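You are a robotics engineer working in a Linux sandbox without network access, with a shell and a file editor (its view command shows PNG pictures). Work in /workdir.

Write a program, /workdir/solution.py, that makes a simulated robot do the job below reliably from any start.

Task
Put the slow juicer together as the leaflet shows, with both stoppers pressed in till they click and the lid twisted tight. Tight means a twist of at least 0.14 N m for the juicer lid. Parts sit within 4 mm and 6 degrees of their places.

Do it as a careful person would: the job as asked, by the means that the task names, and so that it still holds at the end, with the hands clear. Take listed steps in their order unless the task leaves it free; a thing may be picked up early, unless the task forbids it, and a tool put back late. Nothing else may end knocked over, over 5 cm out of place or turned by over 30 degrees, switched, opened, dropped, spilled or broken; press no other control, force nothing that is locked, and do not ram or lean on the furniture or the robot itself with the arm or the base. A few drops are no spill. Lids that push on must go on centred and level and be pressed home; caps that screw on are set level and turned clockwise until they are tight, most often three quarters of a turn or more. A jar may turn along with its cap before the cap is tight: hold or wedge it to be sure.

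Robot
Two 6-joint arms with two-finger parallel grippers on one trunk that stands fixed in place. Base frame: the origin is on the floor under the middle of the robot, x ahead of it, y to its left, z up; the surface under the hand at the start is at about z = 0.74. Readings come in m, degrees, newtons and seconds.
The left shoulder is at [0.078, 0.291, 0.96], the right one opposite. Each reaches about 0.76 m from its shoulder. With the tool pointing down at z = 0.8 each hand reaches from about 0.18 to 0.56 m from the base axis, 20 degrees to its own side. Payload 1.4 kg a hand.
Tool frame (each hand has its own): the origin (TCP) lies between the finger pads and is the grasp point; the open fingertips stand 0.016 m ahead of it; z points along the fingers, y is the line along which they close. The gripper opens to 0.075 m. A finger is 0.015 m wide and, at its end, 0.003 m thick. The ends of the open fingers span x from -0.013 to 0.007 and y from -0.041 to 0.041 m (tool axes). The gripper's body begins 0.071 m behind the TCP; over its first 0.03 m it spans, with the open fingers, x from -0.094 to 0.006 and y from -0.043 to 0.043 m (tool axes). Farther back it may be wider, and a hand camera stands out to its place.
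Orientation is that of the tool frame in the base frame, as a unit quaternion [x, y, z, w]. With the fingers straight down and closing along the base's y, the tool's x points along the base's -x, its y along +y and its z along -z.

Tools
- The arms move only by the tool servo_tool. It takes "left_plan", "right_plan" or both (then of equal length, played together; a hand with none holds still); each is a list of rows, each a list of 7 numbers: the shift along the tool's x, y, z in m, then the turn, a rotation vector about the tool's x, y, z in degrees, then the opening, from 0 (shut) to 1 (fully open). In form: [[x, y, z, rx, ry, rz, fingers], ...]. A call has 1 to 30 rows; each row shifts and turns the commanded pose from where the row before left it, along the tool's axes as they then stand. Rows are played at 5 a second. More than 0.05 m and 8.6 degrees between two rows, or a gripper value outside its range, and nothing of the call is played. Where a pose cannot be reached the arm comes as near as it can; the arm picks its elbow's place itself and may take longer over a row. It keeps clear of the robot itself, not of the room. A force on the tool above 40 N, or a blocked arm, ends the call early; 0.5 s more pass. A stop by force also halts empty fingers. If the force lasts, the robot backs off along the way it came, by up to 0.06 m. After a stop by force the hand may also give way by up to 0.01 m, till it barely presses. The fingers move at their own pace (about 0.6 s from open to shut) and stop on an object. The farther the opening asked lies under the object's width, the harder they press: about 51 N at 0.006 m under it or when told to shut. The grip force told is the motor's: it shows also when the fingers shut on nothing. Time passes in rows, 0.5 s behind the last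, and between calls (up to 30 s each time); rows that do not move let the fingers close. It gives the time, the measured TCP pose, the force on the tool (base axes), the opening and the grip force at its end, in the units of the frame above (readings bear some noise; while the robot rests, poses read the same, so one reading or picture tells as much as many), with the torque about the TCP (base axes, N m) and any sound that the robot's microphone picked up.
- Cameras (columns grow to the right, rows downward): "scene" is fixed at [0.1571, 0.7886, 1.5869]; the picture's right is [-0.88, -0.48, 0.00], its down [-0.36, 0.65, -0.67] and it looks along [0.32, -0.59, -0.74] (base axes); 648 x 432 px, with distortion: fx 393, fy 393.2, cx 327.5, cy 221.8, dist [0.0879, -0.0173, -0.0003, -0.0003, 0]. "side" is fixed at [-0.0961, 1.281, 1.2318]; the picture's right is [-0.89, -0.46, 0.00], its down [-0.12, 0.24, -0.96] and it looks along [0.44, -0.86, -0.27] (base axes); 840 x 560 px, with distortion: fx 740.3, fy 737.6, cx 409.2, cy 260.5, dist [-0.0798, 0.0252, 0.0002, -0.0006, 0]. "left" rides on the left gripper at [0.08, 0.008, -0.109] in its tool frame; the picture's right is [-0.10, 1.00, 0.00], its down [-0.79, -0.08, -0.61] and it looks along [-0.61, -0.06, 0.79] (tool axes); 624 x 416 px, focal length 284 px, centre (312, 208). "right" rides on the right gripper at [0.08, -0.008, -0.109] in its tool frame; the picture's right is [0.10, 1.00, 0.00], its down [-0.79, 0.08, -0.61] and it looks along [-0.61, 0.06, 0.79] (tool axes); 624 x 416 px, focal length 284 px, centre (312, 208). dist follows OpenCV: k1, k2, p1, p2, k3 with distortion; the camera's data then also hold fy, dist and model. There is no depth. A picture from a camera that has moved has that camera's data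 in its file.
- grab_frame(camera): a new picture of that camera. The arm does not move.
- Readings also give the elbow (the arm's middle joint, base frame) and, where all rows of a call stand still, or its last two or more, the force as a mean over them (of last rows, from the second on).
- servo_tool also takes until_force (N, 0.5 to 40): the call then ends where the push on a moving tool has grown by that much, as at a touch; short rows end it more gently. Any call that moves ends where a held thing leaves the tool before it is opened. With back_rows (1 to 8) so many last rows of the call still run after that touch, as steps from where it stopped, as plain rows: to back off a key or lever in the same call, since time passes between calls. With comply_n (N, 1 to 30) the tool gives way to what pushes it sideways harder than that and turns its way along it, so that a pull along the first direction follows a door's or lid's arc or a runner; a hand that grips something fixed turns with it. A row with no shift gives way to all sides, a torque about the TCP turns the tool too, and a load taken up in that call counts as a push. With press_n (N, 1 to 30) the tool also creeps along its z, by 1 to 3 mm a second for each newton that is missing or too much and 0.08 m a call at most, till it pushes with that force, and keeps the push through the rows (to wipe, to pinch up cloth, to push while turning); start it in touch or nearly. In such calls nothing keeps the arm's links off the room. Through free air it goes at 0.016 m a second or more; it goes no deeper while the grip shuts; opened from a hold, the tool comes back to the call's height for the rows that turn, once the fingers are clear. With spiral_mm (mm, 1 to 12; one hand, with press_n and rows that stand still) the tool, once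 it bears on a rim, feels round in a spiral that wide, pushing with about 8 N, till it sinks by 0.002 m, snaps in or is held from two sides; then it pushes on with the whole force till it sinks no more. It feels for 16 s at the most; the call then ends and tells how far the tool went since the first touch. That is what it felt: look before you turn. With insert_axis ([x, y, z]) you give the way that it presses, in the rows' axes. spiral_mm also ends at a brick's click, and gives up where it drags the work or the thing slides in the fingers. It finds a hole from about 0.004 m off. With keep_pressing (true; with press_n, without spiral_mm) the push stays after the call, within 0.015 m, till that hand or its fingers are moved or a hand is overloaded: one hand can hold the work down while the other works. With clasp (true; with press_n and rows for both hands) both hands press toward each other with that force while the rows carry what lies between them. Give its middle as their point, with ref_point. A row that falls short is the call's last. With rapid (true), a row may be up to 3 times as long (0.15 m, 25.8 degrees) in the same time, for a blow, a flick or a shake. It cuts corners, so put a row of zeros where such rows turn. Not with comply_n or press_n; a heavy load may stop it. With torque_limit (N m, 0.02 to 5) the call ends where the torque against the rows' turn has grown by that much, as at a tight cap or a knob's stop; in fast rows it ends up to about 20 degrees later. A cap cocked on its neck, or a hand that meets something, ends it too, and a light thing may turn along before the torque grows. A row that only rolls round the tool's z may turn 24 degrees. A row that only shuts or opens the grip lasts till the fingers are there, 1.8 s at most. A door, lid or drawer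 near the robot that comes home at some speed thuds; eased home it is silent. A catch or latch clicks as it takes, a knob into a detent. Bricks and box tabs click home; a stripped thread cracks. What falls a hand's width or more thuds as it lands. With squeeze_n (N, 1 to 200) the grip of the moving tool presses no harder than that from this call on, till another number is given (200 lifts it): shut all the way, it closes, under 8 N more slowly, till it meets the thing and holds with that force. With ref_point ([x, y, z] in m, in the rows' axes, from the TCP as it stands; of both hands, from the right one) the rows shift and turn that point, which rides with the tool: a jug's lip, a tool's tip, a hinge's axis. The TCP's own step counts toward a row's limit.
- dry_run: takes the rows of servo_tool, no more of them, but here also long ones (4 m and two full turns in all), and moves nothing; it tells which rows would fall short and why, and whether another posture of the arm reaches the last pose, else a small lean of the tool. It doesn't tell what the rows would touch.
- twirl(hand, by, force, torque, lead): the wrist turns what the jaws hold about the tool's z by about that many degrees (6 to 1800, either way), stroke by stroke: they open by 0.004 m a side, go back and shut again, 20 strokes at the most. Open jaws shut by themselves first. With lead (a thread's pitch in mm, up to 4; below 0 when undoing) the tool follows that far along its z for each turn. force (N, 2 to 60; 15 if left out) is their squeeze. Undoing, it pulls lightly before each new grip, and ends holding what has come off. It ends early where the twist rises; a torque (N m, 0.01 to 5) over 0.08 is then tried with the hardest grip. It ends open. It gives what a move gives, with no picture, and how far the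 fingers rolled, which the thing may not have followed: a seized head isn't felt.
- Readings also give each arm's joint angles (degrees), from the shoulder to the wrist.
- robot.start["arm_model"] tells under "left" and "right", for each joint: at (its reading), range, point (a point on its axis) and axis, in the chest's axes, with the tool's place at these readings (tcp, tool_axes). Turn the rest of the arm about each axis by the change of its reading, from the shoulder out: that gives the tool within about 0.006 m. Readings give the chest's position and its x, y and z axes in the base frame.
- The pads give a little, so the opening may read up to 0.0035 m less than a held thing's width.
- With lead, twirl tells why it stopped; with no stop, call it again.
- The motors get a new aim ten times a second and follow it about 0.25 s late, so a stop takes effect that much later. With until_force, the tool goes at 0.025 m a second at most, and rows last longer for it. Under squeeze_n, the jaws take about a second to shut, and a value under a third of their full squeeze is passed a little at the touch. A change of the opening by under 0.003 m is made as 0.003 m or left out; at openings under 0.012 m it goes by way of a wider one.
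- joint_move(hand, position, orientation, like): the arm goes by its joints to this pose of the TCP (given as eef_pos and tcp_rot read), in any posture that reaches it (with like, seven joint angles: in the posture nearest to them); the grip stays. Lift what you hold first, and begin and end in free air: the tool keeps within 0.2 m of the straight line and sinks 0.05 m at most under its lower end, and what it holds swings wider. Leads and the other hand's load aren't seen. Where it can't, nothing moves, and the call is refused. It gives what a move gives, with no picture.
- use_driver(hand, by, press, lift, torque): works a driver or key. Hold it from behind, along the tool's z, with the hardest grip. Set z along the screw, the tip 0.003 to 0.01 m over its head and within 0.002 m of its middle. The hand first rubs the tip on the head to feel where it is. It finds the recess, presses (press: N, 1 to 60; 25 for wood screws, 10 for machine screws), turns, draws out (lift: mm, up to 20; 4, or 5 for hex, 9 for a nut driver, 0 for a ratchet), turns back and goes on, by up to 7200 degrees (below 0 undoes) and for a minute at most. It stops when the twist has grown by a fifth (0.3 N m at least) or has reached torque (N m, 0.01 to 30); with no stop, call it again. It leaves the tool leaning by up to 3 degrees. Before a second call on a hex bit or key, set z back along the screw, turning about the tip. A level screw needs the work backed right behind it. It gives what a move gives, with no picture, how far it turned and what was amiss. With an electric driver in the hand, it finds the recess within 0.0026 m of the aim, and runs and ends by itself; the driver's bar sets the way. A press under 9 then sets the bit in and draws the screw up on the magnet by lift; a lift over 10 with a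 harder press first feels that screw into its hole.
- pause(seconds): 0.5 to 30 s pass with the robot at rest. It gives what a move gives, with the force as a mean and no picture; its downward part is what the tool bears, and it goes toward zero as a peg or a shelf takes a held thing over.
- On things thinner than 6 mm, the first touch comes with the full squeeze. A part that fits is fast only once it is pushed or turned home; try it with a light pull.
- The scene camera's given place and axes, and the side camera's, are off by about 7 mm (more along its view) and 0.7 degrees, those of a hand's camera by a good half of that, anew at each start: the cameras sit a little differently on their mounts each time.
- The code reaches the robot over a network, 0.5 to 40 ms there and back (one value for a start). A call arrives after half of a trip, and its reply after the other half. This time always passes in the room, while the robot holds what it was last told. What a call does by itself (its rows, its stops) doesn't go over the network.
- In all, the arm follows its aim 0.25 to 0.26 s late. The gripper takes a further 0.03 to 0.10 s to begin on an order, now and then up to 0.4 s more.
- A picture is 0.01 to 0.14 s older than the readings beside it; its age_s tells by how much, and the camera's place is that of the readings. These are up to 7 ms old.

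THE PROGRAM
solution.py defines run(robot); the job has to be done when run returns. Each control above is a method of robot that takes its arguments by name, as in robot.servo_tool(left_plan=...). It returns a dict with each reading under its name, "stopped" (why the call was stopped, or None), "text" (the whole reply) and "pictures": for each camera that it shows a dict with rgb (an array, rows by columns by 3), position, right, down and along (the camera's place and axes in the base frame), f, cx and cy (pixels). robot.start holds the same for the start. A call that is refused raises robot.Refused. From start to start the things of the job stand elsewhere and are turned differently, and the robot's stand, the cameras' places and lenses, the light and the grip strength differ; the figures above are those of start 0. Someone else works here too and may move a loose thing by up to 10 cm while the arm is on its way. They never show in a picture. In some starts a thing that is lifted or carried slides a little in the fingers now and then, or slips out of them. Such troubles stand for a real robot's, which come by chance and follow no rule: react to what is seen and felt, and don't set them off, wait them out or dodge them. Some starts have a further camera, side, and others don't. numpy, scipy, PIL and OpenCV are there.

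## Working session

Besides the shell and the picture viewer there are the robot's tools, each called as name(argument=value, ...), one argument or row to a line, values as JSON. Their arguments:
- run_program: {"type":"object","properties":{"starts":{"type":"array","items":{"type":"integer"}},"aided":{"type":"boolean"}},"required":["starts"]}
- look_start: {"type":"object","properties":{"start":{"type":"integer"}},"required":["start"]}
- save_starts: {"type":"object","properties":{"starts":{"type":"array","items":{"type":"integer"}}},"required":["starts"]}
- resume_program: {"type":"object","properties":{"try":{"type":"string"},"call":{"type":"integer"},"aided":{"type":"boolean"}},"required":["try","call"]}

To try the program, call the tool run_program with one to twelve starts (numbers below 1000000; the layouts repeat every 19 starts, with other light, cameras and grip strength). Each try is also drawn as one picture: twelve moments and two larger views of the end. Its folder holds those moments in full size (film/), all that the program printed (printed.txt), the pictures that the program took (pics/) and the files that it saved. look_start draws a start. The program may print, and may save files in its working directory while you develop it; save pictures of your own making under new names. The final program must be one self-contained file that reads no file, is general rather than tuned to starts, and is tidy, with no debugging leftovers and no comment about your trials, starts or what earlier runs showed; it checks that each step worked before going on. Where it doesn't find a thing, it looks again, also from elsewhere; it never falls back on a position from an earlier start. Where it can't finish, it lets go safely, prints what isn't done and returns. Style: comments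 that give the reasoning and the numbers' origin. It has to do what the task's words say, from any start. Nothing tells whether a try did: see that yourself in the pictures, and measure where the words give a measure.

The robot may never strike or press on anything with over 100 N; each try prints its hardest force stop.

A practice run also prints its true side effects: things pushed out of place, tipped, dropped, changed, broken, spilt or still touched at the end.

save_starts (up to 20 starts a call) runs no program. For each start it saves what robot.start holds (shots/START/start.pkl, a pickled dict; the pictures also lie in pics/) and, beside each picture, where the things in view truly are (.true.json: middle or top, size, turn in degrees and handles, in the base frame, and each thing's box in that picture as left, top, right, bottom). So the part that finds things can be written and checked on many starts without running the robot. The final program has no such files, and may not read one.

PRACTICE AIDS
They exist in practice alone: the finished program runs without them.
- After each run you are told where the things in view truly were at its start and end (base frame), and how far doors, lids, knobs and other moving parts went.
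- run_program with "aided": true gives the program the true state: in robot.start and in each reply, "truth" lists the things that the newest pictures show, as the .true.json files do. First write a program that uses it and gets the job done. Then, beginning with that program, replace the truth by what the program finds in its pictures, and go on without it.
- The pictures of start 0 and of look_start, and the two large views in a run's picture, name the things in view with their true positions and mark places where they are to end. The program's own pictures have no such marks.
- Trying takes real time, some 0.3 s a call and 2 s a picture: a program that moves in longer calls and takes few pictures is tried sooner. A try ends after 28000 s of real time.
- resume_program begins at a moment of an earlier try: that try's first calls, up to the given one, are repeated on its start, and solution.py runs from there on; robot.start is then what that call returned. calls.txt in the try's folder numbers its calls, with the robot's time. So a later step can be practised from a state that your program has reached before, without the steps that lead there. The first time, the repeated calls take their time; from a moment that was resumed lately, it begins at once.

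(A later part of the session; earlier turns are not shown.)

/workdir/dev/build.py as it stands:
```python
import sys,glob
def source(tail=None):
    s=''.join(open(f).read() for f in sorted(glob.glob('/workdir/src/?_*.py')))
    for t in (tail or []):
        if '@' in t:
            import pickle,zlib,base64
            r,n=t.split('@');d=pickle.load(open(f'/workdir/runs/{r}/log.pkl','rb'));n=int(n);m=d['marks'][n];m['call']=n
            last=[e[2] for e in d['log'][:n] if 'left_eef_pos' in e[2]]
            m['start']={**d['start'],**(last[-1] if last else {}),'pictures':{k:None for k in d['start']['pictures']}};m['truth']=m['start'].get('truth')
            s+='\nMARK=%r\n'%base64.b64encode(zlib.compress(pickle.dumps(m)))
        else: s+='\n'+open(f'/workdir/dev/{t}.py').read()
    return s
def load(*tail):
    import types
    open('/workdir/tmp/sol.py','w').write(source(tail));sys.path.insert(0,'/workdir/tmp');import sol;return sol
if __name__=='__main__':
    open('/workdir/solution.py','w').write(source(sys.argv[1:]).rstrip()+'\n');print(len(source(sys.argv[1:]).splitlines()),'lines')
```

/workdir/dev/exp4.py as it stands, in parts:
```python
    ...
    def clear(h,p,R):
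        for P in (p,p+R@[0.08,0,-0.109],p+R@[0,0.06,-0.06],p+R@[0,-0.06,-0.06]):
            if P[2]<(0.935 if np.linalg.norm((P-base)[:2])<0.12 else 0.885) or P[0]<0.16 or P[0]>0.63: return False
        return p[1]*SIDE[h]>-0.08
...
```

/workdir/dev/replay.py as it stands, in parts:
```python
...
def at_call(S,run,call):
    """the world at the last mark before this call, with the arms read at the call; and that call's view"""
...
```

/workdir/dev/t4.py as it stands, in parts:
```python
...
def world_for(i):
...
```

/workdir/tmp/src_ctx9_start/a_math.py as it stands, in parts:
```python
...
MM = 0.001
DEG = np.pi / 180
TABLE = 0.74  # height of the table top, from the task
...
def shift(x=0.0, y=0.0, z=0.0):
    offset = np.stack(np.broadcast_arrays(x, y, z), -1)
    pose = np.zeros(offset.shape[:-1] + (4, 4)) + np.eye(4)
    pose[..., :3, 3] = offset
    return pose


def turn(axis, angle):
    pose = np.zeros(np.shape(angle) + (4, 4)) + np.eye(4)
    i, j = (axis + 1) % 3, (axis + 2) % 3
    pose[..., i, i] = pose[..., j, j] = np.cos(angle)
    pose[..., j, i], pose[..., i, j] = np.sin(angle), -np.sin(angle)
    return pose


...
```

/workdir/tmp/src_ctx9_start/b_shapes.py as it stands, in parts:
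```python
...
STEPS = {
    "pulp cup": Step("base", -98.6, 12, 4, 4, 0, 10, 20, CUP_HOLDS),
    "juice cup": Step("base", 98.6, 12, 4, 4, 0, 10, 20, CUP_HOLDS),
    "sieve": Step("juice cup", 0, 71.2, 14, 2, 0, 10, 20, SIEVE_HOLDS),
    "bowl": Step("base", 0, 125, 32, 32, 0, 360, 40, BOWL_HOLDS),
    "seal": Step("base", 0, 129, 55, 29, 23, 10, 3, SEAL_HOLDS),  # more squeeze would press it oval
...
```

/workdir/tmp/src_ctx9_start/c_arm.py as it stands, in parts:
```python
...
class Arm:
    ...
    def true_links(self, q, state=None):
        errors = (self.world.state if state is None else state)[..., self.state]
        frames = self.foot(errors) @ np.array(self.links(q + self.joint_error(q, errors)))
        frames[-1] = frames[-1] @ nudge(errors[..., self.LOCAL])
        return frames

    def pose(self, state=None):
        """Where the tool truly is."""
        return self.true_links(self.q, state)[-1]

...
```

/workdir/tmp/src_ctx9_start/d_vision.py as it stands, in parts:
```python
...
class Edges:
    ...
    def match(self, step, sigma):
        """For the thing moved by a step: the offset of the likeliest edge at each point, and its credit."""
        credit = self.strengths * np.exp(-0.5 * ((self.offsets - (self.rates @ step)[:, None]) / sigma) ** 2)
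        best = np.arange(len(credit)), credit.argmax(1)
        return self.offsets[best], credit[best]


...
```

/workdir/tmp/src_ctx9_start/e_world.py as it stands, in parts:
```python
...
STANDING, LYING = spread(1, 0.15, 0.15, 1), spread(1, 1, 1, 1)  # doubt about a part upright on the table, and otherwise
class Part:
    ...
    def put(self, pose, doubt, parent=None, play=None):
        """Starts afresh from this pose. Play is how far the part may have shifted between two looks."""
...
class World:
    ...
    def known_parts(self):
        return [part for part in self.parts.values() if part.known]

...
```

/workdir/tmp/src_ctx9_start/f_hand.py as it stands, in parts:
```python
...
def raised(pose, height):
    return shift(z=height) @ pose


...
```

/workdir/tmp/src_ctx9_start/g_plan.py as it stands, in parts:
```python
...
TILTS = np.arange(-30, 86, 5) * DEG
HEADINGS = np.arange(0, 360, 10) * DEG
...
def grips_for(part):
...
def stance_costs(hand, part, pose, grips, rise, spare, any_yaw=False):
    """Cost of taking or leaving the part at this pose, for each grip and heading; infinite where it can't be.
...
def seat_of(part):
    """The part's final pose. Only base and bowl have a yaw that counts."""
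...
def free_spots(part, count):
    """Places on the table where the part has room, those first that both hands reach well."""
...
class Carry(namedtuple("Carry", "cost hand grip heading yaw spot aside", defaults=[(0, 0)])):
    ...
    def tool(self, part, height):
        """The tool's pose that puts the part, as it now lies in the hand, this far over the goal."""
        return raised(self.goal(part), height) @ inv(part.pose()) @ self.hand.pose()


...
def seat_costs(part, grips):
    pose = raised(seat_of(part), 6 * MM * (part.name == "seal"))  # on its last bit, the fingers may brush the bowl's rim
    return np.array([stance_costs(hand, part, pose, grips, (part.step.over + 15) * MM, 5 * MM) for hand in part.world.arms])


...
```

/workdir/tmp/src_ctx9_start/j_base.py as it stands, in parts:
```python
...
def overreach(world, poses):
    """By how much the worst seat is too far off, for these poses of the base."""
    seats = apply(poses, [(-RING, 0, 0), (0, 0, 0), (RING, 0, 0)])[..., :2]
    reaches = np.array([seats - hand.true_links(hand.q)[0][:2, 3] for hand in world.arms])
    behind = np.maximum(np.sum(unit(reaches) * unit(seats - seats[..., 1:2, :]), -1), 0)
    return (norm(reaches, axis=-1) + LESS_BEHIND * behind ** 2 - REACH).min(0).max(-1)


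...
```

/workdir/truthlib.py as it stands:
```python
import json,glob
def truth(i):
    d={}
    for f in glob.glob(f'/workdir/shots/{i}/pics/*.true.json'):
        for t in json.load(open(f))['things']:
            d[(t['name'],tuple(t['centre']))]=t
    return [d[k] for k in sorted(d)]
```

```bash
cd /workdir; cat dev/replay.py dev/trace.py dev/t16.py; cat runs/032_start70/printed.txt | tail -30; grep -v "^ " runs/032_start70/trace.txt | tail -30
```

```text
import sys,pickle,glob,cv2,numpy as np
sys.path.insert(0,'/workdir/dev');sys.path.insert(0,'/workdir')
class Fake:
    def __init__(s,start): s.start=start
def survey(S,start):
    """world + views from a recorded survey"""
    d=pickle.load(open(glob.glob(f'/workdir/runs/01[78]_start{start}/log.pkl')[0],'rb'))
    W=S.World(Fake(d['start']));views=[];truth={}
    for h in W.arms:
        W.fit_fingers(W.view(h.name,d['start']['pictures'][h.name]))
    for t in d['start']['truth']: truth[(t['name'],tuple(t['centre']))]=t
    for n,k,r in d['log']:
        if 'left_eef_pos' in r:
            for h in W.arms: h.read(r)
        for t in r.get('truth') or []: truth[(t['name'],tuple(t['centre']))]=t
        for c,p in r['pictures'].items():
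            p=dict(p,rgb=cv2.imdecode(p['rgb'],1));v=W.view(c,p);v.rgb=p['rgb'];views.append(v)
    return W,views,list(truth.values())
class Replay:
    """plays a recorded try back from a mark, whatever the program asks"""
    def __init__(s,d,n): s.d=d;s.n=n;s.start=d['start']
    def __getattr__(s,name):
        def call(**k):
            nm,kk,r=s.d['log'][s.n];s.n+=1
            assert nm==name,(s.n,nm,name)
            return dict(r,pictures={c:dict(p,rgb=cv2.imdecode(p['rgb'],1)) for c,p in r['pictures'].items()})
        return call
def at_call(S,run,call):
    """the world at the last mark before this call, with the arms read at the call; and that call's view"""
    d=pickle.load(open(f'/workdir/runs/{run}/log.pkl','rb'));n=max(k for k in d['marks'] if k<call);m=d['marks'][n]
    W=S.World(Fake(d['start']));W.table=m['table'];W.state=m['state'];W.covariance=m['cov'];by={**W.parts,**{a.name:a for a in W.arms},None:None}
    for k,x in m['parts'].items(): vars(W.parts[k]).update(x,parent=by[x['parent']])
    for a in W.arms: x=m['arms'][a.name];vars(a).update(x,load=by[x['load']])
    last=[e[2] for e in d['log'][:call] if 'left_eef_pos' in e[2]][-1]
    for a in W.arms: a.read(last)
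    v=None
    for c,p in d['log'][call-1][2]['pictures'].items():
        p=dict(p,rgb=cv2.imdecode(p['rgb'],1));v=W.view(c,p);v.rgb=p['rgb']
    return W,v,d
def replay_from(S,run,call):
    """the world at the mark before this call, wired to the recorded replies"""
    d=pickle.load(open(f'/workdir/runs/{run}/log.pkl','rb'));n=max(k for k in d['marks'] if k<call);m=d['marks'][n]
    R=Replay(d,n);R.Refused=KeyError;W=S.World(R);W.table=m['table'];W.state=m['state'];W.covariance=m['cov'];by={**W.parts,**{a.name:a for a in W.arms},None:None}
    for k,x in m['parts'].items(): vars(W.parts[k]).update(x,parent=by[x['parent']])
    last=[e[2] for e in d['log'][:n] if 'left_eef_pos' in e[2]][-1]
    for a in W.arms: x=m['arms'][a.name];vars(a).update(x,load=by[x['load']]);a.read(last)
    return W,R,next(W.parts[k] for k in S.STEPS if not W.parts[k].done)
# development tail: records everything and prints a compact trace
import traceback
REC=None;OUT=[]
def say(*a): OUT.append(' '.join(str(x) for x in a))
def terr(part):
    if not REC.truth or part.name=='leaflet': return ''
    t,tb=true_of(REC,part),true_of(REC,part.world.base)
    if not(t and tb): return ''
    e=apply(part.pose(),[0,0,part.shape.height/2])-apply(part.world.base.pose(),[0,0,.0785])-(np.array(t['centre'])-tb['centre'])
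    return ' err%s foot%.0f tilt%s'%(np.round(e*1000).astype(int),(t['foot_top_z'][0]-TABLE)*1000,t['tilt'])
def where(part):
    if not part.step: return terr(part)
    d=offset_of(part)
    return (' off%s lean%.0f'%(d*1000,lean_of(part.pose())/DEG) if norm(d[:2])<.03 else ' at%s'%np.round((part.pose()[:3,3]-[0,0,TABLE])*1000))+terr(part)
def spy(name,after=None,before=None):
    f=globals()[name]
    def g(*a,**k):
        if before: before(*a,**k)
        try: r=f(*a,**k)
        except Trouble as e:
            if not getattr(e,'told',0): say('  !!',REC.n,name,type(e).__name__,e);e.told=1
            raise
        if after: after(r,*a,*k.values())
        return r
    globals()[name]=g
    for k_,v in FINISH.items():
        if v is f: FINISH[k_]=g
_fit=World.fit_part
def fit_part(s,view,part,loose=0,shaded=False):
    f=_fit(s,view,part,loose,shaded);part.last='q%.2f n%d j%.0f L%d%s'%(f.quality,f.support,getattr(f,'jar',-1),loose,'S'*shaded);return f
World.fit_part=fit_part
spy('plan_carry',lambda c,p:say('==',REC.n,p.name,c.hand.name,'tilt%.0f cost%.1f'%(np.arccos(-c.grip.tool[2,2])/DEG,c.cost),'' if c.spot is None else 'via %s'%(c.spot[:2,3]*1000)))
spy('confirm',lambda r,h,p:say('    look',REC.n,p.last,where(p),'gap%.1f'%(h.gap*1000)))
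spy('inspect',lambda r,h,p:say('    seen',REC.n,p.last,where(p)))
spy('confirm_held',lambda r,h,p:say('    held',REC.n,p.last,where(p),'gap%.1f'%(h.gap*1000)))
spy('descend',lambda r,p,c,rest:say('  descend',REC.n,r,'aside',np.array(c.aside)*1000,'F',c.hand.force.round(0)))
spy('relocate',lambda r,p:say('  relocated',REC.n,p.name,where(p)))
spy('spotted',lambda r,p:say('  spotted',REC.n,p.name,r,p.missed,where(p)))
spy('check_table')
spy('seek',lambda r,p,*a:say('  sought',REC.n,p.name,where(p),'lean%.0f'%(lean_of(p.pose())/DEG)))
spy('move',lambda r,p,c:say('  moved',REC.n,p.name,p.done))
spy('persist',None,lambda p,f:mark(REC,p.world))
spy('bring_within_reach',None,lambda w:mark(REC,w))
spy('plan_aside',lambda c,p:say('==',REC.n,p.name,c.hand.name,'aside cost%.1f'%c.cost,c.spot[:2,3]*1000))
spy('plan_draw',lambda d,w:say('==',REC.n,'draw side',d.side,d.way,len(d.moves)-1,[p.name for p in d.in_way],'over%.0f'%(overreach(w,w.base.pose())*1000)))
spy('pull',lambda r,b,d:say('  pulled',REC.n,b.pose()[:2,3]*1000,'%.0f'%(yaw_of(b.pose())/DEG),'over%.0f'%(overreach(b.world,b.pose())*1000),REC.truth and [true_of(REC,b)[k] for k in('centre','yaw')]))
for n_ in('push_seal_home','click_stopper','key_auger','tighten_lid'): spy(n_,lambda r,p,c:say('  finished',REC.n,r,where(p),'F',c.hand.force.round(0),'T',c.hand.torque*10))
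for n_ in('take','bring','let_go','survey','plan_way_out'): spy(n_)
_run=run
def brief():
    """one line for the console"""
    s=[]
    for l in OUT:
        w=l.split()
        if s and w[0]=='!!' and s[-1].endswith(' '.join(w[4:])[:60]+']') and s[-1].startswith('['+w[1]): continue
        if w[0]=='spotted': s.append('(%s%s)'%(w[2][:3],'+' if 'True' in w else '-'))
        elif w[0]=='!!': s.append('[%s %s]'%(w[1],' '.join(w[4:])[:60]))
        elif w[0]=='descend' and w[2]=='False': s.append('x')
        elif w[0]=='moved': s.append(''.join(x[:3] for x in w[2:-1])+('' if w[-1]=='True' else '?'))
        elif w[0] in('sought','CRASH','pulled'): s.append('<%s>'%' '.join(w[:4]))
    return ' '.join(s)
def run(robot):
    global REC
    REC=Rec(robot,say);t0=time.time()
    try:
        if 'MARK' in globals(): resumed(restore(REC))
        else: _run(REC)
    except Trouble as e: say('END',e)
    except Exception: say('CRASH',traceback.format_exc()[-900:]);print(OUT[-1][-500:])
    REC.save();open('trace.txt','w').write('\n'.join(OUT)+'\n')
    print(brief());print(verdict(),'| calls',REC.n,'real %.0f cpu %.0f'%(time.time()-t0,time.process_time()))
def resumed(W):
    if not W.parts['pulp cup'].done: bring_within_reach(W)
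    for n in STEPS:
        if not W.parts[n].done: persist(W.parts[n],plan_carry)
def verdict():
    """the end by the truth: parts that are off their seats"""
    T={}
    for r in [REC.start]+[e[2] for e in REC.log]:
        seen=r.get('truth') or [];st=[t for t in seen if 'stopper' in t['name']]
        for t in seen:
            if t['name'] in NAMES: T[NAMES[t['name']]]=t
        if len(st)==2: T['s']=st
    if 'base' not in T: return ''
    b=T['base'];B=shift(b['centre'][0],b['centre'][1],TABLE)@turn(Z,b['yaw']*DEG);out=[]
    mid={'pulp cup':(-98.6,55),'juice cup':(98.6,55),'sieve':(98.6,96),'bowl':(0,154),'seal':(0,133),'cage':(0,162),'screen':(0,168),'auger':(0,181),'lid':(0,227.3),'hopper':(0,287),'pusher':(0,279)}
    items=[(n,T[n],m) for n,m in mid.items() if n in T]+[('stopper',t,(79.9*np.sign(apply(inv(B),t['centre'])[0]),156)) for t in T.get('s',[])]
    for n,t,(x,z) in items:
        e=apply(inv(B),t['centre'])*1000-[x,0,z];yaw=wrap((t['yaw']-b['yaw'])*DEG,np.pi*(2 if n=='bowl' else 1))/DEG if n in('bowl','cage') else 0
        if norm(e)>2.8 or t['tilt']>3 or abs(yaw)>3.5: out.append('%s%s t%s y%.0f'%(n,e,t['tilt'],yaw))
    return 'OFF '+'; '.join(out[:3]) if out else 'all seated'
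from t4 import *
ims=[]
for i in map(int,sys.argv[1:]):
    W=world_for(i);im=np.full((560,760,3),255,np.uint8);px=lambda p:np.int32(np.c_[380-p[:,1]*580,560-p[:,0]*580])
    for p in W.known_parts():
        cv2.polylines(im,[px(footprint(apply(p.pose(),p.shape.skin))[:,0])],True,(0,0,0),1,cv2.LINE_AA)
        cv2.putText(im,p.name[:7],tuple((px(p.pose()[None,:2,3])[0]-[18,0]).tolist()),0,.35,(200,0,0),1,cv2.LINE_AA)
    for n in('pulp cup','juice cup'):
        cv2.circle(im,tuple(px(seat_of(W.parts[n])[None,:2,3])[0].tolist()),16,(0,0,0) if n[0]=='p' else (0,180,0),2)
    for h in W.arms:
        for r in(.49,.62,.72): cv2.circle(im,tuple(px(h.shoulder[None,:2])[0].tolist()),int(r*580),(150,150,255),1)
    cv2.putText(im,str(i),(10,25),0,.8,(0,0,0),2);ims.append(im[:480,60:700])
    print(i,{n:(np.round(W.parts[n].pose()[:2,3]*1000).astype(int).tolist(),int(yaw_of(W.parts[n].pose())/DEG)) for n in('base','bowl','pulp cup')})
cv2.imwrite('/workdir/tmp/a.png',np.hstack(ims))
Giving up, as the seal doesn't get into its place. Not done: seal, cage, screen, auger, pulp stopper, juice stopper, lid, hopper, pusher
pulcup juicup sie (cag-) bow? bow [188 no hand can take the seal to its place] [188 the seal doesn't get into its place]
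OFF seal[ 123.  114. -129.] t0 y0; cage[-242.  -88. -129.] t0 y25; screen[-401. -164. -129.] t0 y0 | calls 189 real 474 cpu 166
== 38 pulp cup left tilt35 cost1.3 
== 66 juice cup right tilt35 cost1.3 
== 95 sieve right tilt30 cost1.1 
== 123 bowl left tilt65 cost16.6 via [660. 300.]
== 156 bowl left tilt40 cost4.7 
== 188 seal left tilt30 costinf 
== 188 seal left tilt28 costinf 
== 188 seal left tilt31 costinf 
== 188 seal left tilt31 costinf 
== 188 seal left tilt30 costinf 
== 188 seal left tilt28 costinf 
== 188 seal left tilt31 costinf 
== 188 seal left tilt28 costinf 
== 188 seal left tilt28 costinf 
== 188 seal left tilt31 costinf 
== 188 seal left tilt31 costinf 
== 188 seal left tilt30 costinf 
```

```bash
cd /workdir/dev; export OMP_NUM_THREADS=1; timeout 200 python3 t16.py 13 1; cat > t35.py <<'E'
from t4 import *
W,v,d=at_call(S,'032_start70',189)
p=W.parts['seal'];print(p.pose()[:3,3]*1000,[h.true_links(h.q)[0][:3,3]*1000 for h in W.arms])
def rep(tag):
    g=grips_for(p)
    c=np.array([stance_costs(a,p,p.pose(),g,.04,9*MM) for a in W.arms])+np.array([[x.cost] for x in g]);a,k,hh=np.unravel_index(c.argmin(),c.shape)
    print(tag,'%.1f/%d %s%.0f h%d'%(c.min(),np.isfinite(c).sum(),'lr'[a],np.arccos(-g[k].tool[2,2])/DEG,hh*10))
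rep('all')
for q in W.known_parts():
    if q is not p:
        q.known=False;q0=W.parts
        import sol
        st=dict(STEPS)
        if q.name in STEPS: del sol.STEPS[q.name]
        rep('without '+q.name);q.known=True;sol.STEPS.clear();sol.STEPS.update(st)
E
timeout 300 python3 t35.py
```

```text
13 {'base': ([570, -10], -90), 'bowl': ([807, 211], 78), 'pulp cup': ([355, 111], -87)}
1 {'base': ([550, 101], 5), 'bowl': ([602, 351], -140), 'pulp cup': ([383, 235], 14)}
[ 680.6 -130.7  739.9] [array([ 59. , 302.9, 960.1]), array([  58.1, -299.6,  959.1])]
all 4.3/2 r50 h60
without base 4.3/2 r50 h60
without leaflet 4.3/2 r50 h60
without pulp cup 4.3/2 r50 h60
without juice cup 4.3/2 r50 h60
without sieve 1.9/6 r40 h10
without bowl 4.3/2 r50 h60
without cage 4.3/2 r50 h60
without screen 4.3/2 r50 h60
without auger 4.3/2 r50 h60
without pulp stopper 4.3/2 r50 h60
without juice stopper 4.3/2 r50 h60
without lid 1.7/12 r45 h40
without hopper 4.3/2 r50 h60
without pusher 4.3/2 r50 h60
```

View /workdir/tmp/a.png

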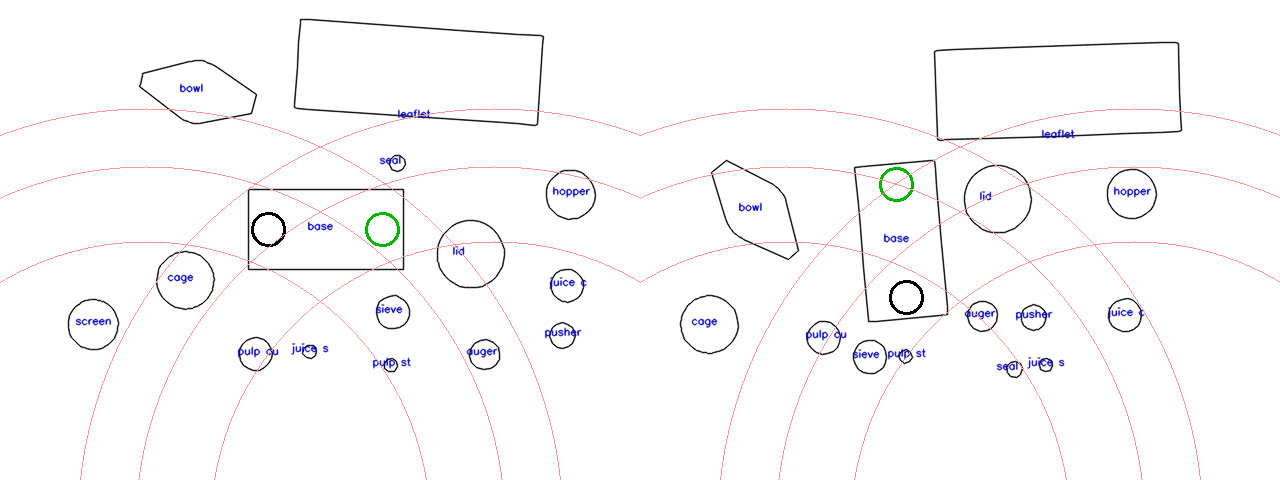

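```bash
cd /workdir/dev; export OMP_NUM_THREADS=1; cat > t35.py <<'E'
from t4 import *
W,v,d=at_call(S,'032_start70',189)
p=W.parts['seal'];print(W.base.pose()[:3,3]*1000,overreach(W,W.base.pose())*1000,[norm(W.base.pose()[:2,3]-h.true_links(h.q)[0][:2,3]) for h in W.arms])
g=grips_for(p);own=np.array([[x.cost] for x in g])
def rep(tag,c):
    c=c+own
    for a in range(2):
        k,hh=np.unravel_index(c[a].argmin(),c[a].shape)
        print(tag,'lr'[a],'%.1f/%d t%.0f h%d'%(c[a].min(),np.isfinite(c[a]).sum(),np.arccos(-g[k].tool[2,2])/DEG,hh*10),sorted({(int(k//len(TILTS)),int(round(TILTS[k%len(TILTS)]/DEG))) for k in np.nonzero(np.isfinite(c[a]))[0]}))
rep('seat',seat_costs(p,g))
rep('here',np.array([stance_costs(a,p,p.pose(),g,.04,9*MM) for a in W.arms]))
for s in free_spots(p,10):
    print(s[:2,3]*1000);rep('  spot',np.array([stance_costs(a,p,s,g,.04,9*MM,any_yaw=True) for a in W.arms]))
E
timeout 300 python3 t35.py
```

```text
[568.   -7.3 740.6] -9.235312349954006 [np.float64(0.59604084857389), np.float64(0.587764687650046)]
seat l inf/0 t30 h0 []
seat r inf/0 t30 h0 []
here l inf/0 t30 h0 []
here r 4.3/2 t50 h60 [(0, 50), (1, 50)]
[380. -60.]
  spot l 1.2/531 t25 h40 [(0, -30), (0, -25), (0, -20), (0, -15), (0, -10), (0, -5), (0, 0), (0, 5), (0, 10), (0, 15), (0, 20), (0, 25), (0, 30), (0, 35), (0, 40), (0, 45), (0, 50), (1, -30), (1, -25), (1, -20), (1, -15), (1, -10), (1, -5), (1, 0), (1, 5), (1, 10), (1, 15), (1, 20), (1, 25), (1, 30), (1, 35), (1, 40), (1, 45), (1, 50)]
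  spot r 1.2/651 t25 h130 [(0, -30), (0, -25), (0, -20), (0, -15), (0, -10), (0, -5), (0, 0), (0, 5), (0, 10), (0, 15), (0, 20), (0, 25), (0, 30), (0, 35), (0, 40), (0, 45), (0, 50), (1, -30), (1, -25), (1, -20), (1, -15), (1, -10), (1, -5), (1, 0), (1, 5), (1, 10), (1, 15), (1, 20), (1, 25), (1, 30), (1, 35), (1, 40), (1, 45), (1, 50)]
[400. 100.]
  spot l 1.2/573 t25 h60 [(0, -30), (0, -25), (0, -20), (0, -15), (0, -10), (0, -5), (0, 0), (0, 5), (0, 10), (0, 15), (0, 20), (0, 25), (0, 30), (0, 35), (0, 40), (0, 45), (0, 50), (1, -30), (1, -25), (1, -20), (1, -15), (1, -10), (1, -5), (1, 0), (1, 5), (1, 10), (1, 15), (1, 20), (1, 25), (1, 30), (1, 35), (1, 40), (1, 45), (1, 50)]
  spot r 1.2/359 t25 h140 [(0, -30), (0, -25), (0, -20), (0, -15), (0, -10), (0, -5), (0, 0), (0, 5), (0, 10), (0, 15), (0, 20), (0, 25), (0, 30), (0, 35), (0, 40), (0, 45), (0, 50), (1, -30), (1, -25), (1, -20), (1, -15), (1, -10), (1, -5), (1, 0), (1, 5), (1, 10), (1, 15), (1, 20), (1, 25), (1, 30), (1, 35), (1, 40), (1, 45), (1, 50)]
[ 420. -120.]
  spot l 1.2/194 t25 h40 [(0, -30), (0, -25), (0, -20), (0, -15), (0, -10), (0, -5), (0, 20), (0, 25), (0, 30), (0, 35), (0, 40), (0, 45), (0, 50), (1, -30), (1, -25), (1, -20), (1, -15), (1, -10), (1, -5), (1, 20), (1, 25), (1, 30), (1, 35), (1, 40), (1, 45), (1, 50)]
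  spot r 1.2/565 t25 h120 [(0, -30), (0, -25), (0, -20), (0, -15), (0, -10), (0, -5), (0, 0), (0, 5), (0, 10), (0, 15), (0, 20), (0, 25), (0, 30), (0, 35), (0, 40), (0, 45), (0, 50), (1, -30), (1, -25), (1, -20), (1, -15), (1, -10), (1, -5), (1, 0), (1, 5), (1, 10), (1, 15), (1, 20), (1, 25), (1, 30), (1, 35), (1, 40), (1, 45), (1, 50)]
[340. -20.]
  spot l 1.2/611 t25 h40 [(0, -30), (0, -25), (0, -20), (0, -15), (0, -10), (0, -5), (0, 0), (0, 5), (0, 10), (0, 15), (0, 20), (0, 25), (0, 30), (0, 35), (0, 40), (0, 45), (0, 50), (1, -30), (1, -25), (1, -20), (1, -15), (1, -10), (1, -5), (1, 0), (1, 5), (1, 10), (1, 15), (1, 20), (1, 25), (1, 30), (1, 35), (1, 40), (1, 45), (1, 50)]
  spot r 1.2/625 t25 h130 [(0, -30), (0, -25), (0, -20), (0, -15), (0, -10), (0, -5), (0, 0), (0, 5), (0, 10), (0, 15), (0, 20), (0, 25), (0, 30), (0, 35), (0, 40), (0, 45), (0, 50), (1, -30), (1, -25), (1, -20), (1, -15), (1, -10), (1, -5), (1, 0), (1, 5), (1, 10), (1, 15), (1, 20), (1, 25), (1, 30), (1, 35), (1, 40), (1, 45), (1, 50)]
[340. 100.]
  spot l 1.2/699 t25 h50 [(0, -30), (0, -25), (0, -20), (0, -15), (0, -10), (0, -5), (0, 0), (0, 5), (0, 10), (0, 15), (0, 20), (0, 25), (0, 30), (0, 35), (0, 40), (0, 45), (0, 50), (1, -30), (1, -25), (1, -20), (1, -15), (1, -10), (1, -5), (1, 0), (1, 5), (1, 10), (1, 15), (1, 20), (1, 25), (1, 30), (1, 35), (1, 40), (1, 45), (1, 50)]
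  spot r 1.2/538 t25 h140 [(0, -30), (0, -25), (0, -20), (0, -15), (0, -10), (0, -5), (0, 0), (0, 5), (0, 10), (0, 15), (0, 20), (0, 25), (0, 30), (0, 35), (0, 40), (0, 45), (0, 50), (1, -30), (1, -25), (1, -20), (1, -15), (1, -10), (1, -5), (1, 0), (1, 5), (1, 10), (1, 15), (1, 20), (1, 25), (1, 30), (1, 35), (1, 40), (1, 45), (1, 50)]
[420. -20.]
  spot l 1.2/411 t25 h50 [(0, -30), (0, -25), (0, -20), (0, -15), (0, -10), (0, -5), (0, 0), (0, 5), (0, 10), (0, 15), (0, 20), (0, 25), (0, 30), (0, 35), (0, 40), (0, 45), (0, 50), (1, -30), (1, -25), (1, -20), (1, -15), (1, -10), (1, -5), (1, 0), (1, 5), (1, 10), (1, 15), (1, 20), (1, 25), (1, 30), (1, 35), (1, 40), (1, 45), (1, 50)]
  spot r 1.2/450 t25 h130 [(0, -30), (0, -25), (0, -20), (0, -15), (0, -10), (0, -5), (0, 0), (0, 5), (0, 10), (0, 15), (0, 20), (0, 25), (0, 30), (0, 35), (0, 40), (0, 45), (0, 50), (1, -30), (1, -25), (1, -20), (1, -15), (1, -10), (1, -5), (1, 0), (1, 5), (1, 10), (1, 15), (1, 20), (1, 25), (1, 30), (1, 35), (1, 40), (1, 45), (1, 50)]
[ 420. -180.]
  spot l 1.3/101 t35 h40 [(0, 30), (0, 35), (0, 40), (0, 45), (0, 50), (1, 30), (1, 35), (1, 40), (1, 45), (1, 50)]
  spot r 1.2/539 t25 h110 [(0, -30), (0, -25), (0, -20), (0, -15), (0, -10), (0, -5), (0, 0), (0, 5), (0, 10), (0, 15), (0, 20), (0, 25), (0, 30), (0, 35), (0, 40), (0, 45), (0, 50), (1, -30), (1, -25), (1, -20), (1, -15), (1, -10), (1, -5), (1, 0), (1, 5), (1, 10), (1, 15), (1, 20), (1, 25), (1, 30), (1, 35), (1, 40), (1, 45), (1, 50)]
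[420.  40.]
  spot l 1.2/464 t25 h50 [(0, -30), (0, -25), (0, -20), (0, -15), (0, -10), (0, -5), (0, 0), (0, 5), (0, 10), (0, 15), (0, 20), (0, 25), (0, 30), (0, 35), (0, 40), (0, 45), (0, 50), (1, -30), (1, -25), (1, -20), (1, -15), (1, -10), (1, -5), (1, 0), (1, 5), (1, 10), (1, 15), (1, 20), (1, 25), (1, 30), (1, 35), (1, 40), (1, 45), (1, 50)]
  spot r 1.2/403 t25 h130 [(0, -30), (0, -25), (0, -20), (0, -15), (0, -10), (0, -5), (0, 0), (0, 5), (0, 10), (0, 15), (0, 20), (0, 25), (0, 30), (0, 35), (0, 40), (0, 45), (0, 50), (1, -30), (1, -25), (1, -20), (1, -15), (1, -10), (1, -5), (1, 0), (1, 5), (1, 10), (1, 15), (1, 20), (1, 25), (1, 30), (1, 35), (1, 40), (1, 45), (1, 50)]
[380. 160.]
  spot l 1.2/611 t25 h70 [(0, -30), (0, -25), (0, -20), (0, -15), (0, -10), (0, -5), (0, 0), (0, 5), (0, 10), (0, 15), (0, 20), (0, 25), (0, 30), (0, 35), (0, 40), (0, 45), (0, 50), (1, -30), (1, -25), (1, -20), (1, -15), (1, -10), (1, -5), (1, 0), (1, 5), (1, 10), (1, 15), (1, 20), (1, 25), (1, 30), (1, 35), (1, 40), (1, 45), (1, 50)]
  spot r 1.2/193 t25 h140 [(0, -30), (0, -25), (0, -20), (0, -15), (0, -10), (0, 20), (0, 25), (0, 30), (0, 35), (0, 40), (0, 45), (0, 50), (1, -30), (1, -25), (1, -20), (1, -15), (1, -10), (1, 20), (1, 25), (1, 30), (1, 35), (1, 40), (1, 45), (1, 50)]
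[440. 140.]
  spot l 1.2/418 t25 h70 [(0, -30), (0, -25), (0, -20), (0, -15), (0, -10), (0, -5), (0, 0), (0, 5), (0, 10), (0, 15), (0, 20), (0, 25), (0, 30), (0, 35), (0, 40), (0, 45), (0, 50), (1, -30), (1, -25), (1, -20), (1, -15), (1, -10), (1, -5), (1, 0), (1, 5), (1, 10), (1, 15), (1, 20), (1, 25), (1, 30), (1, 35), (1, 40), (1, 45), (1, 50)]
  spot r 1.3/127 t30 h140 [(0, -30), (0, -25), (0, -20), (0, 25), (0, 30), (0, 35), (0, 40), (0, 45), (0, 50), (1, -30), (1, -25), (1, -20), (1, 25), (1, 30), (1, 35), (1, 40), (1, 45), (1, 50)]
```

```bash
cd /workdir/dev; export OMP_NUM_THREADS=1; cat > t36.py <<'E'
from t4 import *
W=world_for(13);h=W.arms[1];sh=h.true_links(h.q)[0][:2,3]
W.parts['leaflet'].put(shift(3,0,TABLE),STANDING)
names=sys.argv[1].split(',') if len(sys.argv)>1 else list(STEPS)
for rel in (0,45,90,135,180):
  for d in (.52,.55,.565,.58,.595):
    b=20*DEG;W.base.put(shift(*(sh+d*np.array([np.cos(b),np.sin(b)])),TABLE)@turn(Z,b+rel*DEG),STANDING)
    for n in STEPS: W.parts[n].put(shift(3,0,TABLE),STANDING)
    line=''
    for n in STEPS:
        p=W.parts[n]
        if n in names:
            g=grips_for(p);own=np.array([[x.cost] for x in g])
            pose=raised(seat_of(p),6*MM*(n=='seal'))
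            c=stance_costs(h,p,pose,g,(p.step.over+15)*MM,5*MM)+own
            k=c.argmin()//len(HEADINGS)
            line+=' %s:%.0f/%d/t%.0f'%(n.replace(' ','')[:6],min(c.min(),99),np.isfinite(c).sum(),np.arccos(-g[k].tool[2,2])/DEG)
        p.put(seat_of(p),STANDING)
    print(rel,d,line,flush=True)
E
timeout 550 python3 t36.py
```

```text
0 0.52  pulpcu:1/1281/t25 juicec:6/12/t40 sieve:2/10/t35 bowl:2/490/t20 seal:2/53/t30 cage:2/195/t35 screen:3/142/t35 auger:1/129/t40 pulpst:1/531/t25 juices:5/2/t35 lid:1/116/t40 hopper:2/90/t45 pusher:1/64/t55
0 0.55  pulpcu:1/1275/t25 juicec:99/0/t30 sieve:99/0/t30 bowl:2/368/t30 seal:2/23/t30 cage:2/154/t40 screen:3/106/t40 auger:1/108/t45 pulpst:1/455/t25 juices:99/0/t30 lid:1/97/t45 hopper:2/64/t45 pusher:2/52/t60
0 0.565  pulpcu:1/1259/t25 juicec:99/0/t30 sieve:99/0/t30 bowl:2/298/t30 seal:4/10/t30 cage:2/132/t40 screen:4/88/t45 auger:1/100/t45 pulpst:1/439/t25 juices:99/0/t30 lid:1/91/t50 hopper:2/52/t50 pusher:2/43/t60
0 0.58  pulpcu:1/1240/t25 juicec:99/0/t30 sieve:99/0/t30 bowl:3/238/t35 seal:6/5/t35 cage:2/110/t45 screen:4/74/t45 auger:1/93/t50 pulpst:1/426/t25 juices:99/0/t30 lid:1/82/t50 hopper:3/40/t50 pusher:2/39/t65
0 0.595  pulpcu:1/1198/t25 juicec:99/0/t30 sieve:99/0/t30 bowl:3/202/t40 seal:99/0/t30 cage:2/96/t45 screen:4/60/t50 auger:1/82/t50 pulpst:1/393/t25 juices:99/0/t30 lid:1/76/t55 hopper:3/32/t55 pusher:2/32/t65
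45 0.52  pulpcu:1/1220/t30 juicec:3/98/t60 sieve:1/32/t35 bowl:2/503/t20 seal:2/54/t30 cage:2/191/t35 screen:3/140/t35 auger:1/130/t40 pulpst:1/366/t25 juices:2/30/t50 lid:1/116/t40 hopper:2/88/t45 pusher:1/64/t55
45 0.55  pulpcu:1/1102/t30 juicec:4/58/t75 sieve:5/16/t75 bowl:2/352/t30 seal:2/22/t30 cage:2/148/t40 screen:3/108/t40 auger:1/112/t45 pulpst:1/337/t25 juices:2/22/t60 lid:1/98/t45 hopper:2/64/t45 pusher:2/52/t60
45 0.565  pulpcu:1/1018/t30 juicec:5/41/t65 sieve:5/13/t80 bowl:2/306/t30 seal:4/10/t30 cage:2/134/t40 screen:4/86/t45 auger:1/100/t45 pulpst:1/317/t25 juices:2/18/t65 lid:1/93/t50 hopper:2/54/t50 pusher:2/46/t60
45 0.58  pulpcu:1/901/t30 juicec:5/28/t70 sieve:6/9/t85 bowl:3/242/t35 seal:6/4/t35 cage:2/114/t45 screen:4/76/t45 auger:1/94/t50 pulpst:1/293/t30 juices:3/14/t70 lid:1/84/t50 hopper:3/40/t50 pusher:2/40/t65
45 0.595  pulpcu:1/788/t30 juicec:5/19/t75 sieve:6/4/t75 bowl:3/188/t40 seal:99/0/t30 cage:2/96/t45 screen:4/62/t50 auger:1/84/t50 pulpst:1/272/t35 juices:3/12/t75 lid:1/76/t55 hopper:3/34/t55 pusher:2/34/t65
90 0.52  pulpcu:1/512/t40 juicec:1/514/t40 sieve:1/187/t35 bowl:2/490/t20 seal:2/53/t30 cage:2/195/t35 screen:3/142/t35 auger:1/129/t40 pulpst:1/172/t30 juices:1/173/t30 lid:1/116/t40 hopper:2/90/t45 pusher:1/64/t55
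90 0.55  pulpcu:1/378/t45 juicec:1/378/t45 sieve:1/141/t40 bowl:2/368/t30 seal:2/23/t30 cage:2/154/t40 screen:3/106/t40 auger:1/108/t45 pulpst:1/143/t35 juices:1/145/t35 lid:1/97/t45 hopper:2/64/t45 pusher:2/52/t60
90 0.565  pulpcu:1/322/t45 juicec:1/322/t45 sieve:1/121/t40 bowl:2/298/t30 seal:4/10/t30 cage:2/132/t40 screen:4/88/t45 auger:1/100/t45 pulpst:1/130/t35 juices:1/132/t35 lid:1/91/t50 hopper:2/52/t50 pusher:2/43/t60
90 0.58  pulpcu:1/280/t45 juicec:1/279/t45 sieve:1/112/t45 bowl:3/238/t35 seal:6/5/t35 cage:2/110/t45 screen:4/74/t45 auger:1/93/t50 pulpst:1/120/t40 juices:1/120/t40 lid:1/82/t50 hopper:3/40/t50 pusher:2/39/t65
90 0.595  pulpcu:1/246/t45 juicec:1/246/t45 sieve:1/104/t45 bowl:3/202/t40 seal:99/0/t30 cage:2/96/t45 screen:4/60/t50 auger:1/82/t50 pulpst:1/109/t40 juices:1/108/t40 lid:1/76/t55 hopper:3/32/t55 pusher:2/32/t65
135 0.52  pulpcu:3/98/t60 juicec:1/1216/t30 sieve:1/449/t25 bowl:2/503/t20 seal:2/54/t30 cage:2/191/t35 screen:3/140/t35 auger:1/130/t40 pulpst:2/30/t50 juices:1/366/t25 lid:1/116/t40 hopper:2/88/t45 pusher:1/64/t55
135 0.55  pulpcu:4/58/t75 juicec:1/1102/t30 sieve:1/396/t25 bowl:2/352/t30 seal:2/22/t30 cage:2/148/t40 screen:3/108/t40 auger:1/112/t45 pulpst:2/22/t60 juices:1/338/t25 lid:1/98/t45 hopper:2/64/t45 pusher:2/52/t60
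135 0.565  pulpcu:5/42/t65 juicec:1/1016/t30 sieve:1/352/t25 bowl:2/306/t30 seal:4/10/t30 cage:2/134/t40 screen:4/86/t45 auger:1/100/t45 pulpst:2/18/t65 juices:1/317/t25 lid:1/93/t50 hopper:2/54/t50 pusher:2/46/t60
135 0.58  pulpcu:5/28/t70 juicec:1/901/t30 sieve:1/329/t25 bowl:3/242/t35 seal:6/4/t35 cage:2/114/t45 screen:4/76/t45 auger:1/94/t50 pulpst:3/14/t70 juices:1/293/t30 lid:1/84/t50 hopper:3/40/t50 pusher:2/40/t65
135 0.595  pulpcu:5/19/t75 juicec:1/788/t30 sieve:1/306/t25 bowl:3/188/t40 seal:99/0/t30 cage:2/96/t45 screen:4/62/t50 auger:1/84/t50 pulpst:3/12/t75 juices:1/272/t35 lid:1/76/t55 hopper:3/34/t55 pusher:2/34/t65
180 0.52  pulpcu:6/12/t40 juicec:1/1281/t25 sieve:1/479/t25 bowl:2/490/t20 seal:2/53/t30 cage:2/195/t35 screen:3/142/t35 auger:1/129/t40 pulpst:5/2/t35 juices:1/531/t25 lid:1/116/t40 hopper:2/90/t45 pusher:1/64/t55
180 0.55  pulpcu:99/0/t30 juicec:1/1275/t25 sieve:1/488/t25 bowl:2/368/t30 seal:2/23/t30 cage:2/154/t40 screen:3/106/t40 auger:1/108/t45 pulpst:99/0/t30 juices:1/455/t25 lid:1/97/t45 hopper:2/64/t45 pusher:2/52/t60
180 0.565  pulpcu:99/0/t30 juicec:1/1259/t25 sieve:1/482/t25 bowl:2/298/t30 seal:4/10/t30 cage:2/132/t40 screen:4/88/t45 auger:1/100/t45 pulpst:99/0/t30 juices:1/439/t25 lid:1/91/t50 hopper:2/52/t50 pusher:2/43/t60
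180 0.58  pulpcu:99/0/t30 juicec:1/1240/t25 sieve:1/481/t25 bowl:3/238/t35 seal:6/5/t35 cage:2/110/t45 screen:4/74/t45 auger:1/93/t50 pulpst:99/0/t30 juices:1/426/t25 lid:1/82/t50 hopper:3/40/t50 pusher:2/39/t65
180 0.595  pulpcu:99/0/t30 juicec:1/1198/t25 sieve:1/471/t25 bowl:3/202/t40 seal:99/0/t30 cage:2/96/t45 screen:4/60/t50 auger:1/82/t50 pulpst:99/0/t30 juices:1/393/t25 lid:1/76/t55 hopper:3/32/t55 pusher:2/32/t65
```

```bash
cd /workdir; cat > dev/t37.py <<'E'
import glob,re,collections,numpy as np
D=collections.defaultdict(list)
for f in glob.glob('/workdir/runs/0[23][0-9]_*/trace.txt'):
    if f.split('/')[-2][:3]<'028': continue
    part=None
    for l in open(f):
        w=l.split()
        if w[0]=='==': part=' '.join(x for x in w[2:4] if x not in('left','right'))
        m=re.match(r'\s+(look|held|seen) (\d+) q([\d.]+) n(\d+) j(-?\d+) L(\d+)(S?).*?err\[\s*(-?\d+)\s+(-?\d+)\s+(-?\d+)',l)
        if m: D[part,m[1]].append((float(m[3]),int(m[4]),int(m[6]),m[7]=='S',np.hypot(int(m[8]),int(m[9])),f.split('/')[-2],m[2]))
for k,v in sorted(D.items()):
    n=np.array([x[1] for x in v]);L=np.array([x[2] for x in v]);q=np.array([x[0] for x in v])
    print('%-14s %s N%3d n:'%(*k,len(v)),np.percentile(n,[0,5,25,50]).astype(int),'q',np.percentile(q,[5,50]).round(2),'L3:%d L7:%d S:%d'%((L==3).sum(),(L==7).sum(),sum(x[3] for x in v)))
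for k,v in sorted(D.items()):
    for x in v:
        if x[2]>=3 and k[1]=='held': print(k,x)
E
python3 dev/t37.py | cut -c1-130
```

```text
Traceback (most recent call last):
  File "/workdir/dev/t37.py", line 8, in <module>
    if w[0]=='==': part=' '.join(x for x in w[2:4] if x not in('left','right'))
       ~^^^
IndexError: list index out of range
```

```bash
cd /workdir; sed -i "s/if w\[0\]=='=='/if w and w[0]=='=='/" dev/t37.py; python3 dev/t37.py | cut -c1-130
```

```text
auger          held N 73 n: [ 0  7 12 16] q [0.44 0.64] L3:0 L7:3 S:0
auger          look N 63 n: [27 33 38 50] q [0.46 0.65] L3:0 L7:0 S:0
auger          seen N  5 n: [36 36 38 39] q [0.65 0.66] L3:0 L7:0 S:0
bowl           held N 92 n: [ 34 177 220 268] q [0.49 0.58] L3:0 L7:0 S:0
bowl           look N 83 n: [164 185 229 247] q [0.49 0.59] L3:0 L7:0 S:0
bowl           seen N  9 n: [164 170 185 222] q [0.47 0.54] L3:0 L7:0 S:0
cage           held N 52 n: [320 328 394 436] q [0.48 0.59] L3:0 L7:0 S:0
cage           look N 48 n: [285 365 454 479] q [0.55 0.64] L3:0 L7:0 S:0
cage           seen N  4 n: [306 315 354 411] q [0.59 0.69] L3:0 L7:0 S:0
hopper         held N 71 n: [130 154 171 188] q [0.55 0.63] L3:0 L7:0 S:0
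hopper         look N 66 n: [142 151 170 184] q [0.49 0.62] L3:0 L7:0 S:0
hopper         seen N  5 n: [155 157 167 183] q [0.63 0.67] L3:0 L7:0 S:0
juice cup      held N121 n: [ 0  8 65 69] q [0.38 0.59] L3:2 L7:6 S:0
juice cup      look N115 n: [ 0 28 64 69] q [0.37 0.6 ] L3:2 L7:0 S:2
juice cup      seen N  7 n: [37 43 59 66] q [0.58 0.67] L3:0 L7:0 S:0
juice stopper  held N110 n: [ 0  0 25 32] q [0.   0.49] L3:4 L7:7 S:2
juice stopper  look N 49 n: [ 0 13 57 62] q [0.13 0.62] L3:1 L7:0 S:3
juice stopper  seen N  2 n: [56 56 56 56] q [0.73 0.74] L3:0 L7:0 S:0
lid            held N 53 n: [156 181 260 360] q [0.41 0.51] L3:0 L7:1 S:0
lid            look N 42 n: [ 80  85 188 273] q [0.34 0.42] L3:0 L7:0 S:3
pulp cup       held N 76 n: [ 73  78  90 100] q [0.38 0.54] L3:0 L7:0 S:0
pulp cup       look N 70 n: [ 87  96 111 135] q [0.52 0.64] L3:0 L7:0 S:0
pulp cup       seen N  6 n: [ 85  88 101 104] q [0.55 0.63] L3:0 L7:0 S:0
pulp stopper   held N 57 n: [15 16 26 31] q [0.39 0.5 ] L3:0 L7:0 S:1
pulp stopper   look N 46 n: [33 37 57 60] q [0.37 0.68] L3:1 L7:0 S:1
pusher         held N 52 n: [ 33  37  85 119] q [0.45 0.66] L3:0 L7:0 S:1
pusher         look N 48 n: [ 31  42 104 120] q [0.45 0.76] L3:0 L7:0 S:0
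pusher         seen N  4 n: [32 33 37 47] q [0.49 0.56] L3:0 L7:0 S:0
screen         held N 54 n: [142 155 187 218] q [0.52 0.68] L3:0 L7:1 S:0
screen         look N 51 n: [125 137 195 220] q [0.58 0.76] L3:0 L7:0 S:0
screen         seen N  4 n: [131 132 137 142] q [0.58 0.66] L3:0 L7:0 S:0
seal           held N 64 n: [ 0 36 40 42] q [0.38 0.51] L3:0 L7:1 S:0
seal           look N 61 n: [ 0  0 57 65] q [0.  0.7] L3:2 L7:0 S:5
seal           seen N  4 n: [51 51 51 52] q [0.44 0.5 ] L3:0 L7:0 S:0
sieve          held N 68 n: [  0  57 185 192] q [0.41 0.54] L3:0 L7:1 S:0
sieve          look N 66 n: [119 157 189 202] q [0.48 0.61] L3:0 L7:0 S:0
sieve          seen N  6 n: [106 125 182 183] q [0.6  0.66] L3:0 L7:0 S:0
('auger', 'held') (0.0, 0, 7, False, np.float64(2.23606797749979), '031_start67', '342')
('auger', 'held') (0.0, 0, 7, False, np.float64(2.23606797749979), '028_start41', '287')
('auger', 'held') (0.0, 0, 7, False, np.float64(2.0), '028_start44', '265')
('juice cup', 'held') (0.46, 17, 7, False, np.float64(19.313207915827967), '032_start77', '179')
('juice cup', 'held') (0.0, 0, 7, False, np.float64(17.4928556845359), '032_start77', '189')
('juice cup', 'held') (0.6, 5, 3, False, np.float64(20.248456731316587), '032_start77', '195')
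('juice cup', 'held') (0.0, 0, 7, False, np.float64(1.4142135623730951), '031_start67', '135')
('juice cup', 'held') (0.41, 12, 3, False, np.float64(8.94427190999916), '031_start58', '183')
('juice cup', 'held') (0.0, 0, 7, False, np.float64(9.848857801796104), '031_start58', '191')
('juice cup', 'held') (0.25, 42, 7, False, np.float64(14.317821063276353), '031_start58', '235')
('juice cup', 'held') (0.0, 0, 7, False, np.float64(3.1622776601683795), '032_start91', '194')
('juice stopper', 'held') (0.37, 22, 3, False, np.float64(1.0), '031_start69', '341')
('juice stopper', 'held') (0.4, 20, 3, False, np.float64(0.0), '031_start69', '348')
('juice stopper', 'held') (0.37, 22, 3, False, np.float64(1.0), '031_start69', '364')
('juice stopper', 'held') (0.0, 0, 7, False, np.float64(2.0), '031_start67', '391')
('juice stopper', 'held') (0.0, 0, 7, False, np.float64(2.0), '031_start67', '395')
('juice stopper', 'held') (0.0, 0, 7, False, np.float64(2.0), '031_start67', '400')
('juice stopper', 'held') (0.35, 18, 3, False, np.float64(1.0), '028_start38', '320')
('juice stopper', 'held') (0.0, 0, 7, False, np.float64(1.4142135623730951), '032_start91', '539')
('juice stopper', 'held') (0.0, 0, 7, False, np.float64(1.0), '032_start91', '545')
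('juice stopper', 'held') (0.0, 0, 7, False, np.float64(2.0), '032_start91', '550')
('juice stopper', 'held') (0.0, 0, 7, False, np.float64(1.0), '028_start46', '348')
('lid', 'held') (0.25, 260, 7, False, np.float64(12.041594578792296), '028_start41', '405')
('screen', 'held') (0.69, 197, 7, False, np.float64(0.0), '031_start64', '255')
('seal', 'held') (0.0, 0, 7, False, np.float64(1.0), '028_start42', '156')
('sieve', 'held') (0.0, 0, 7, False, np.float64(1.4142135623730951), '031_start67', '165')
```

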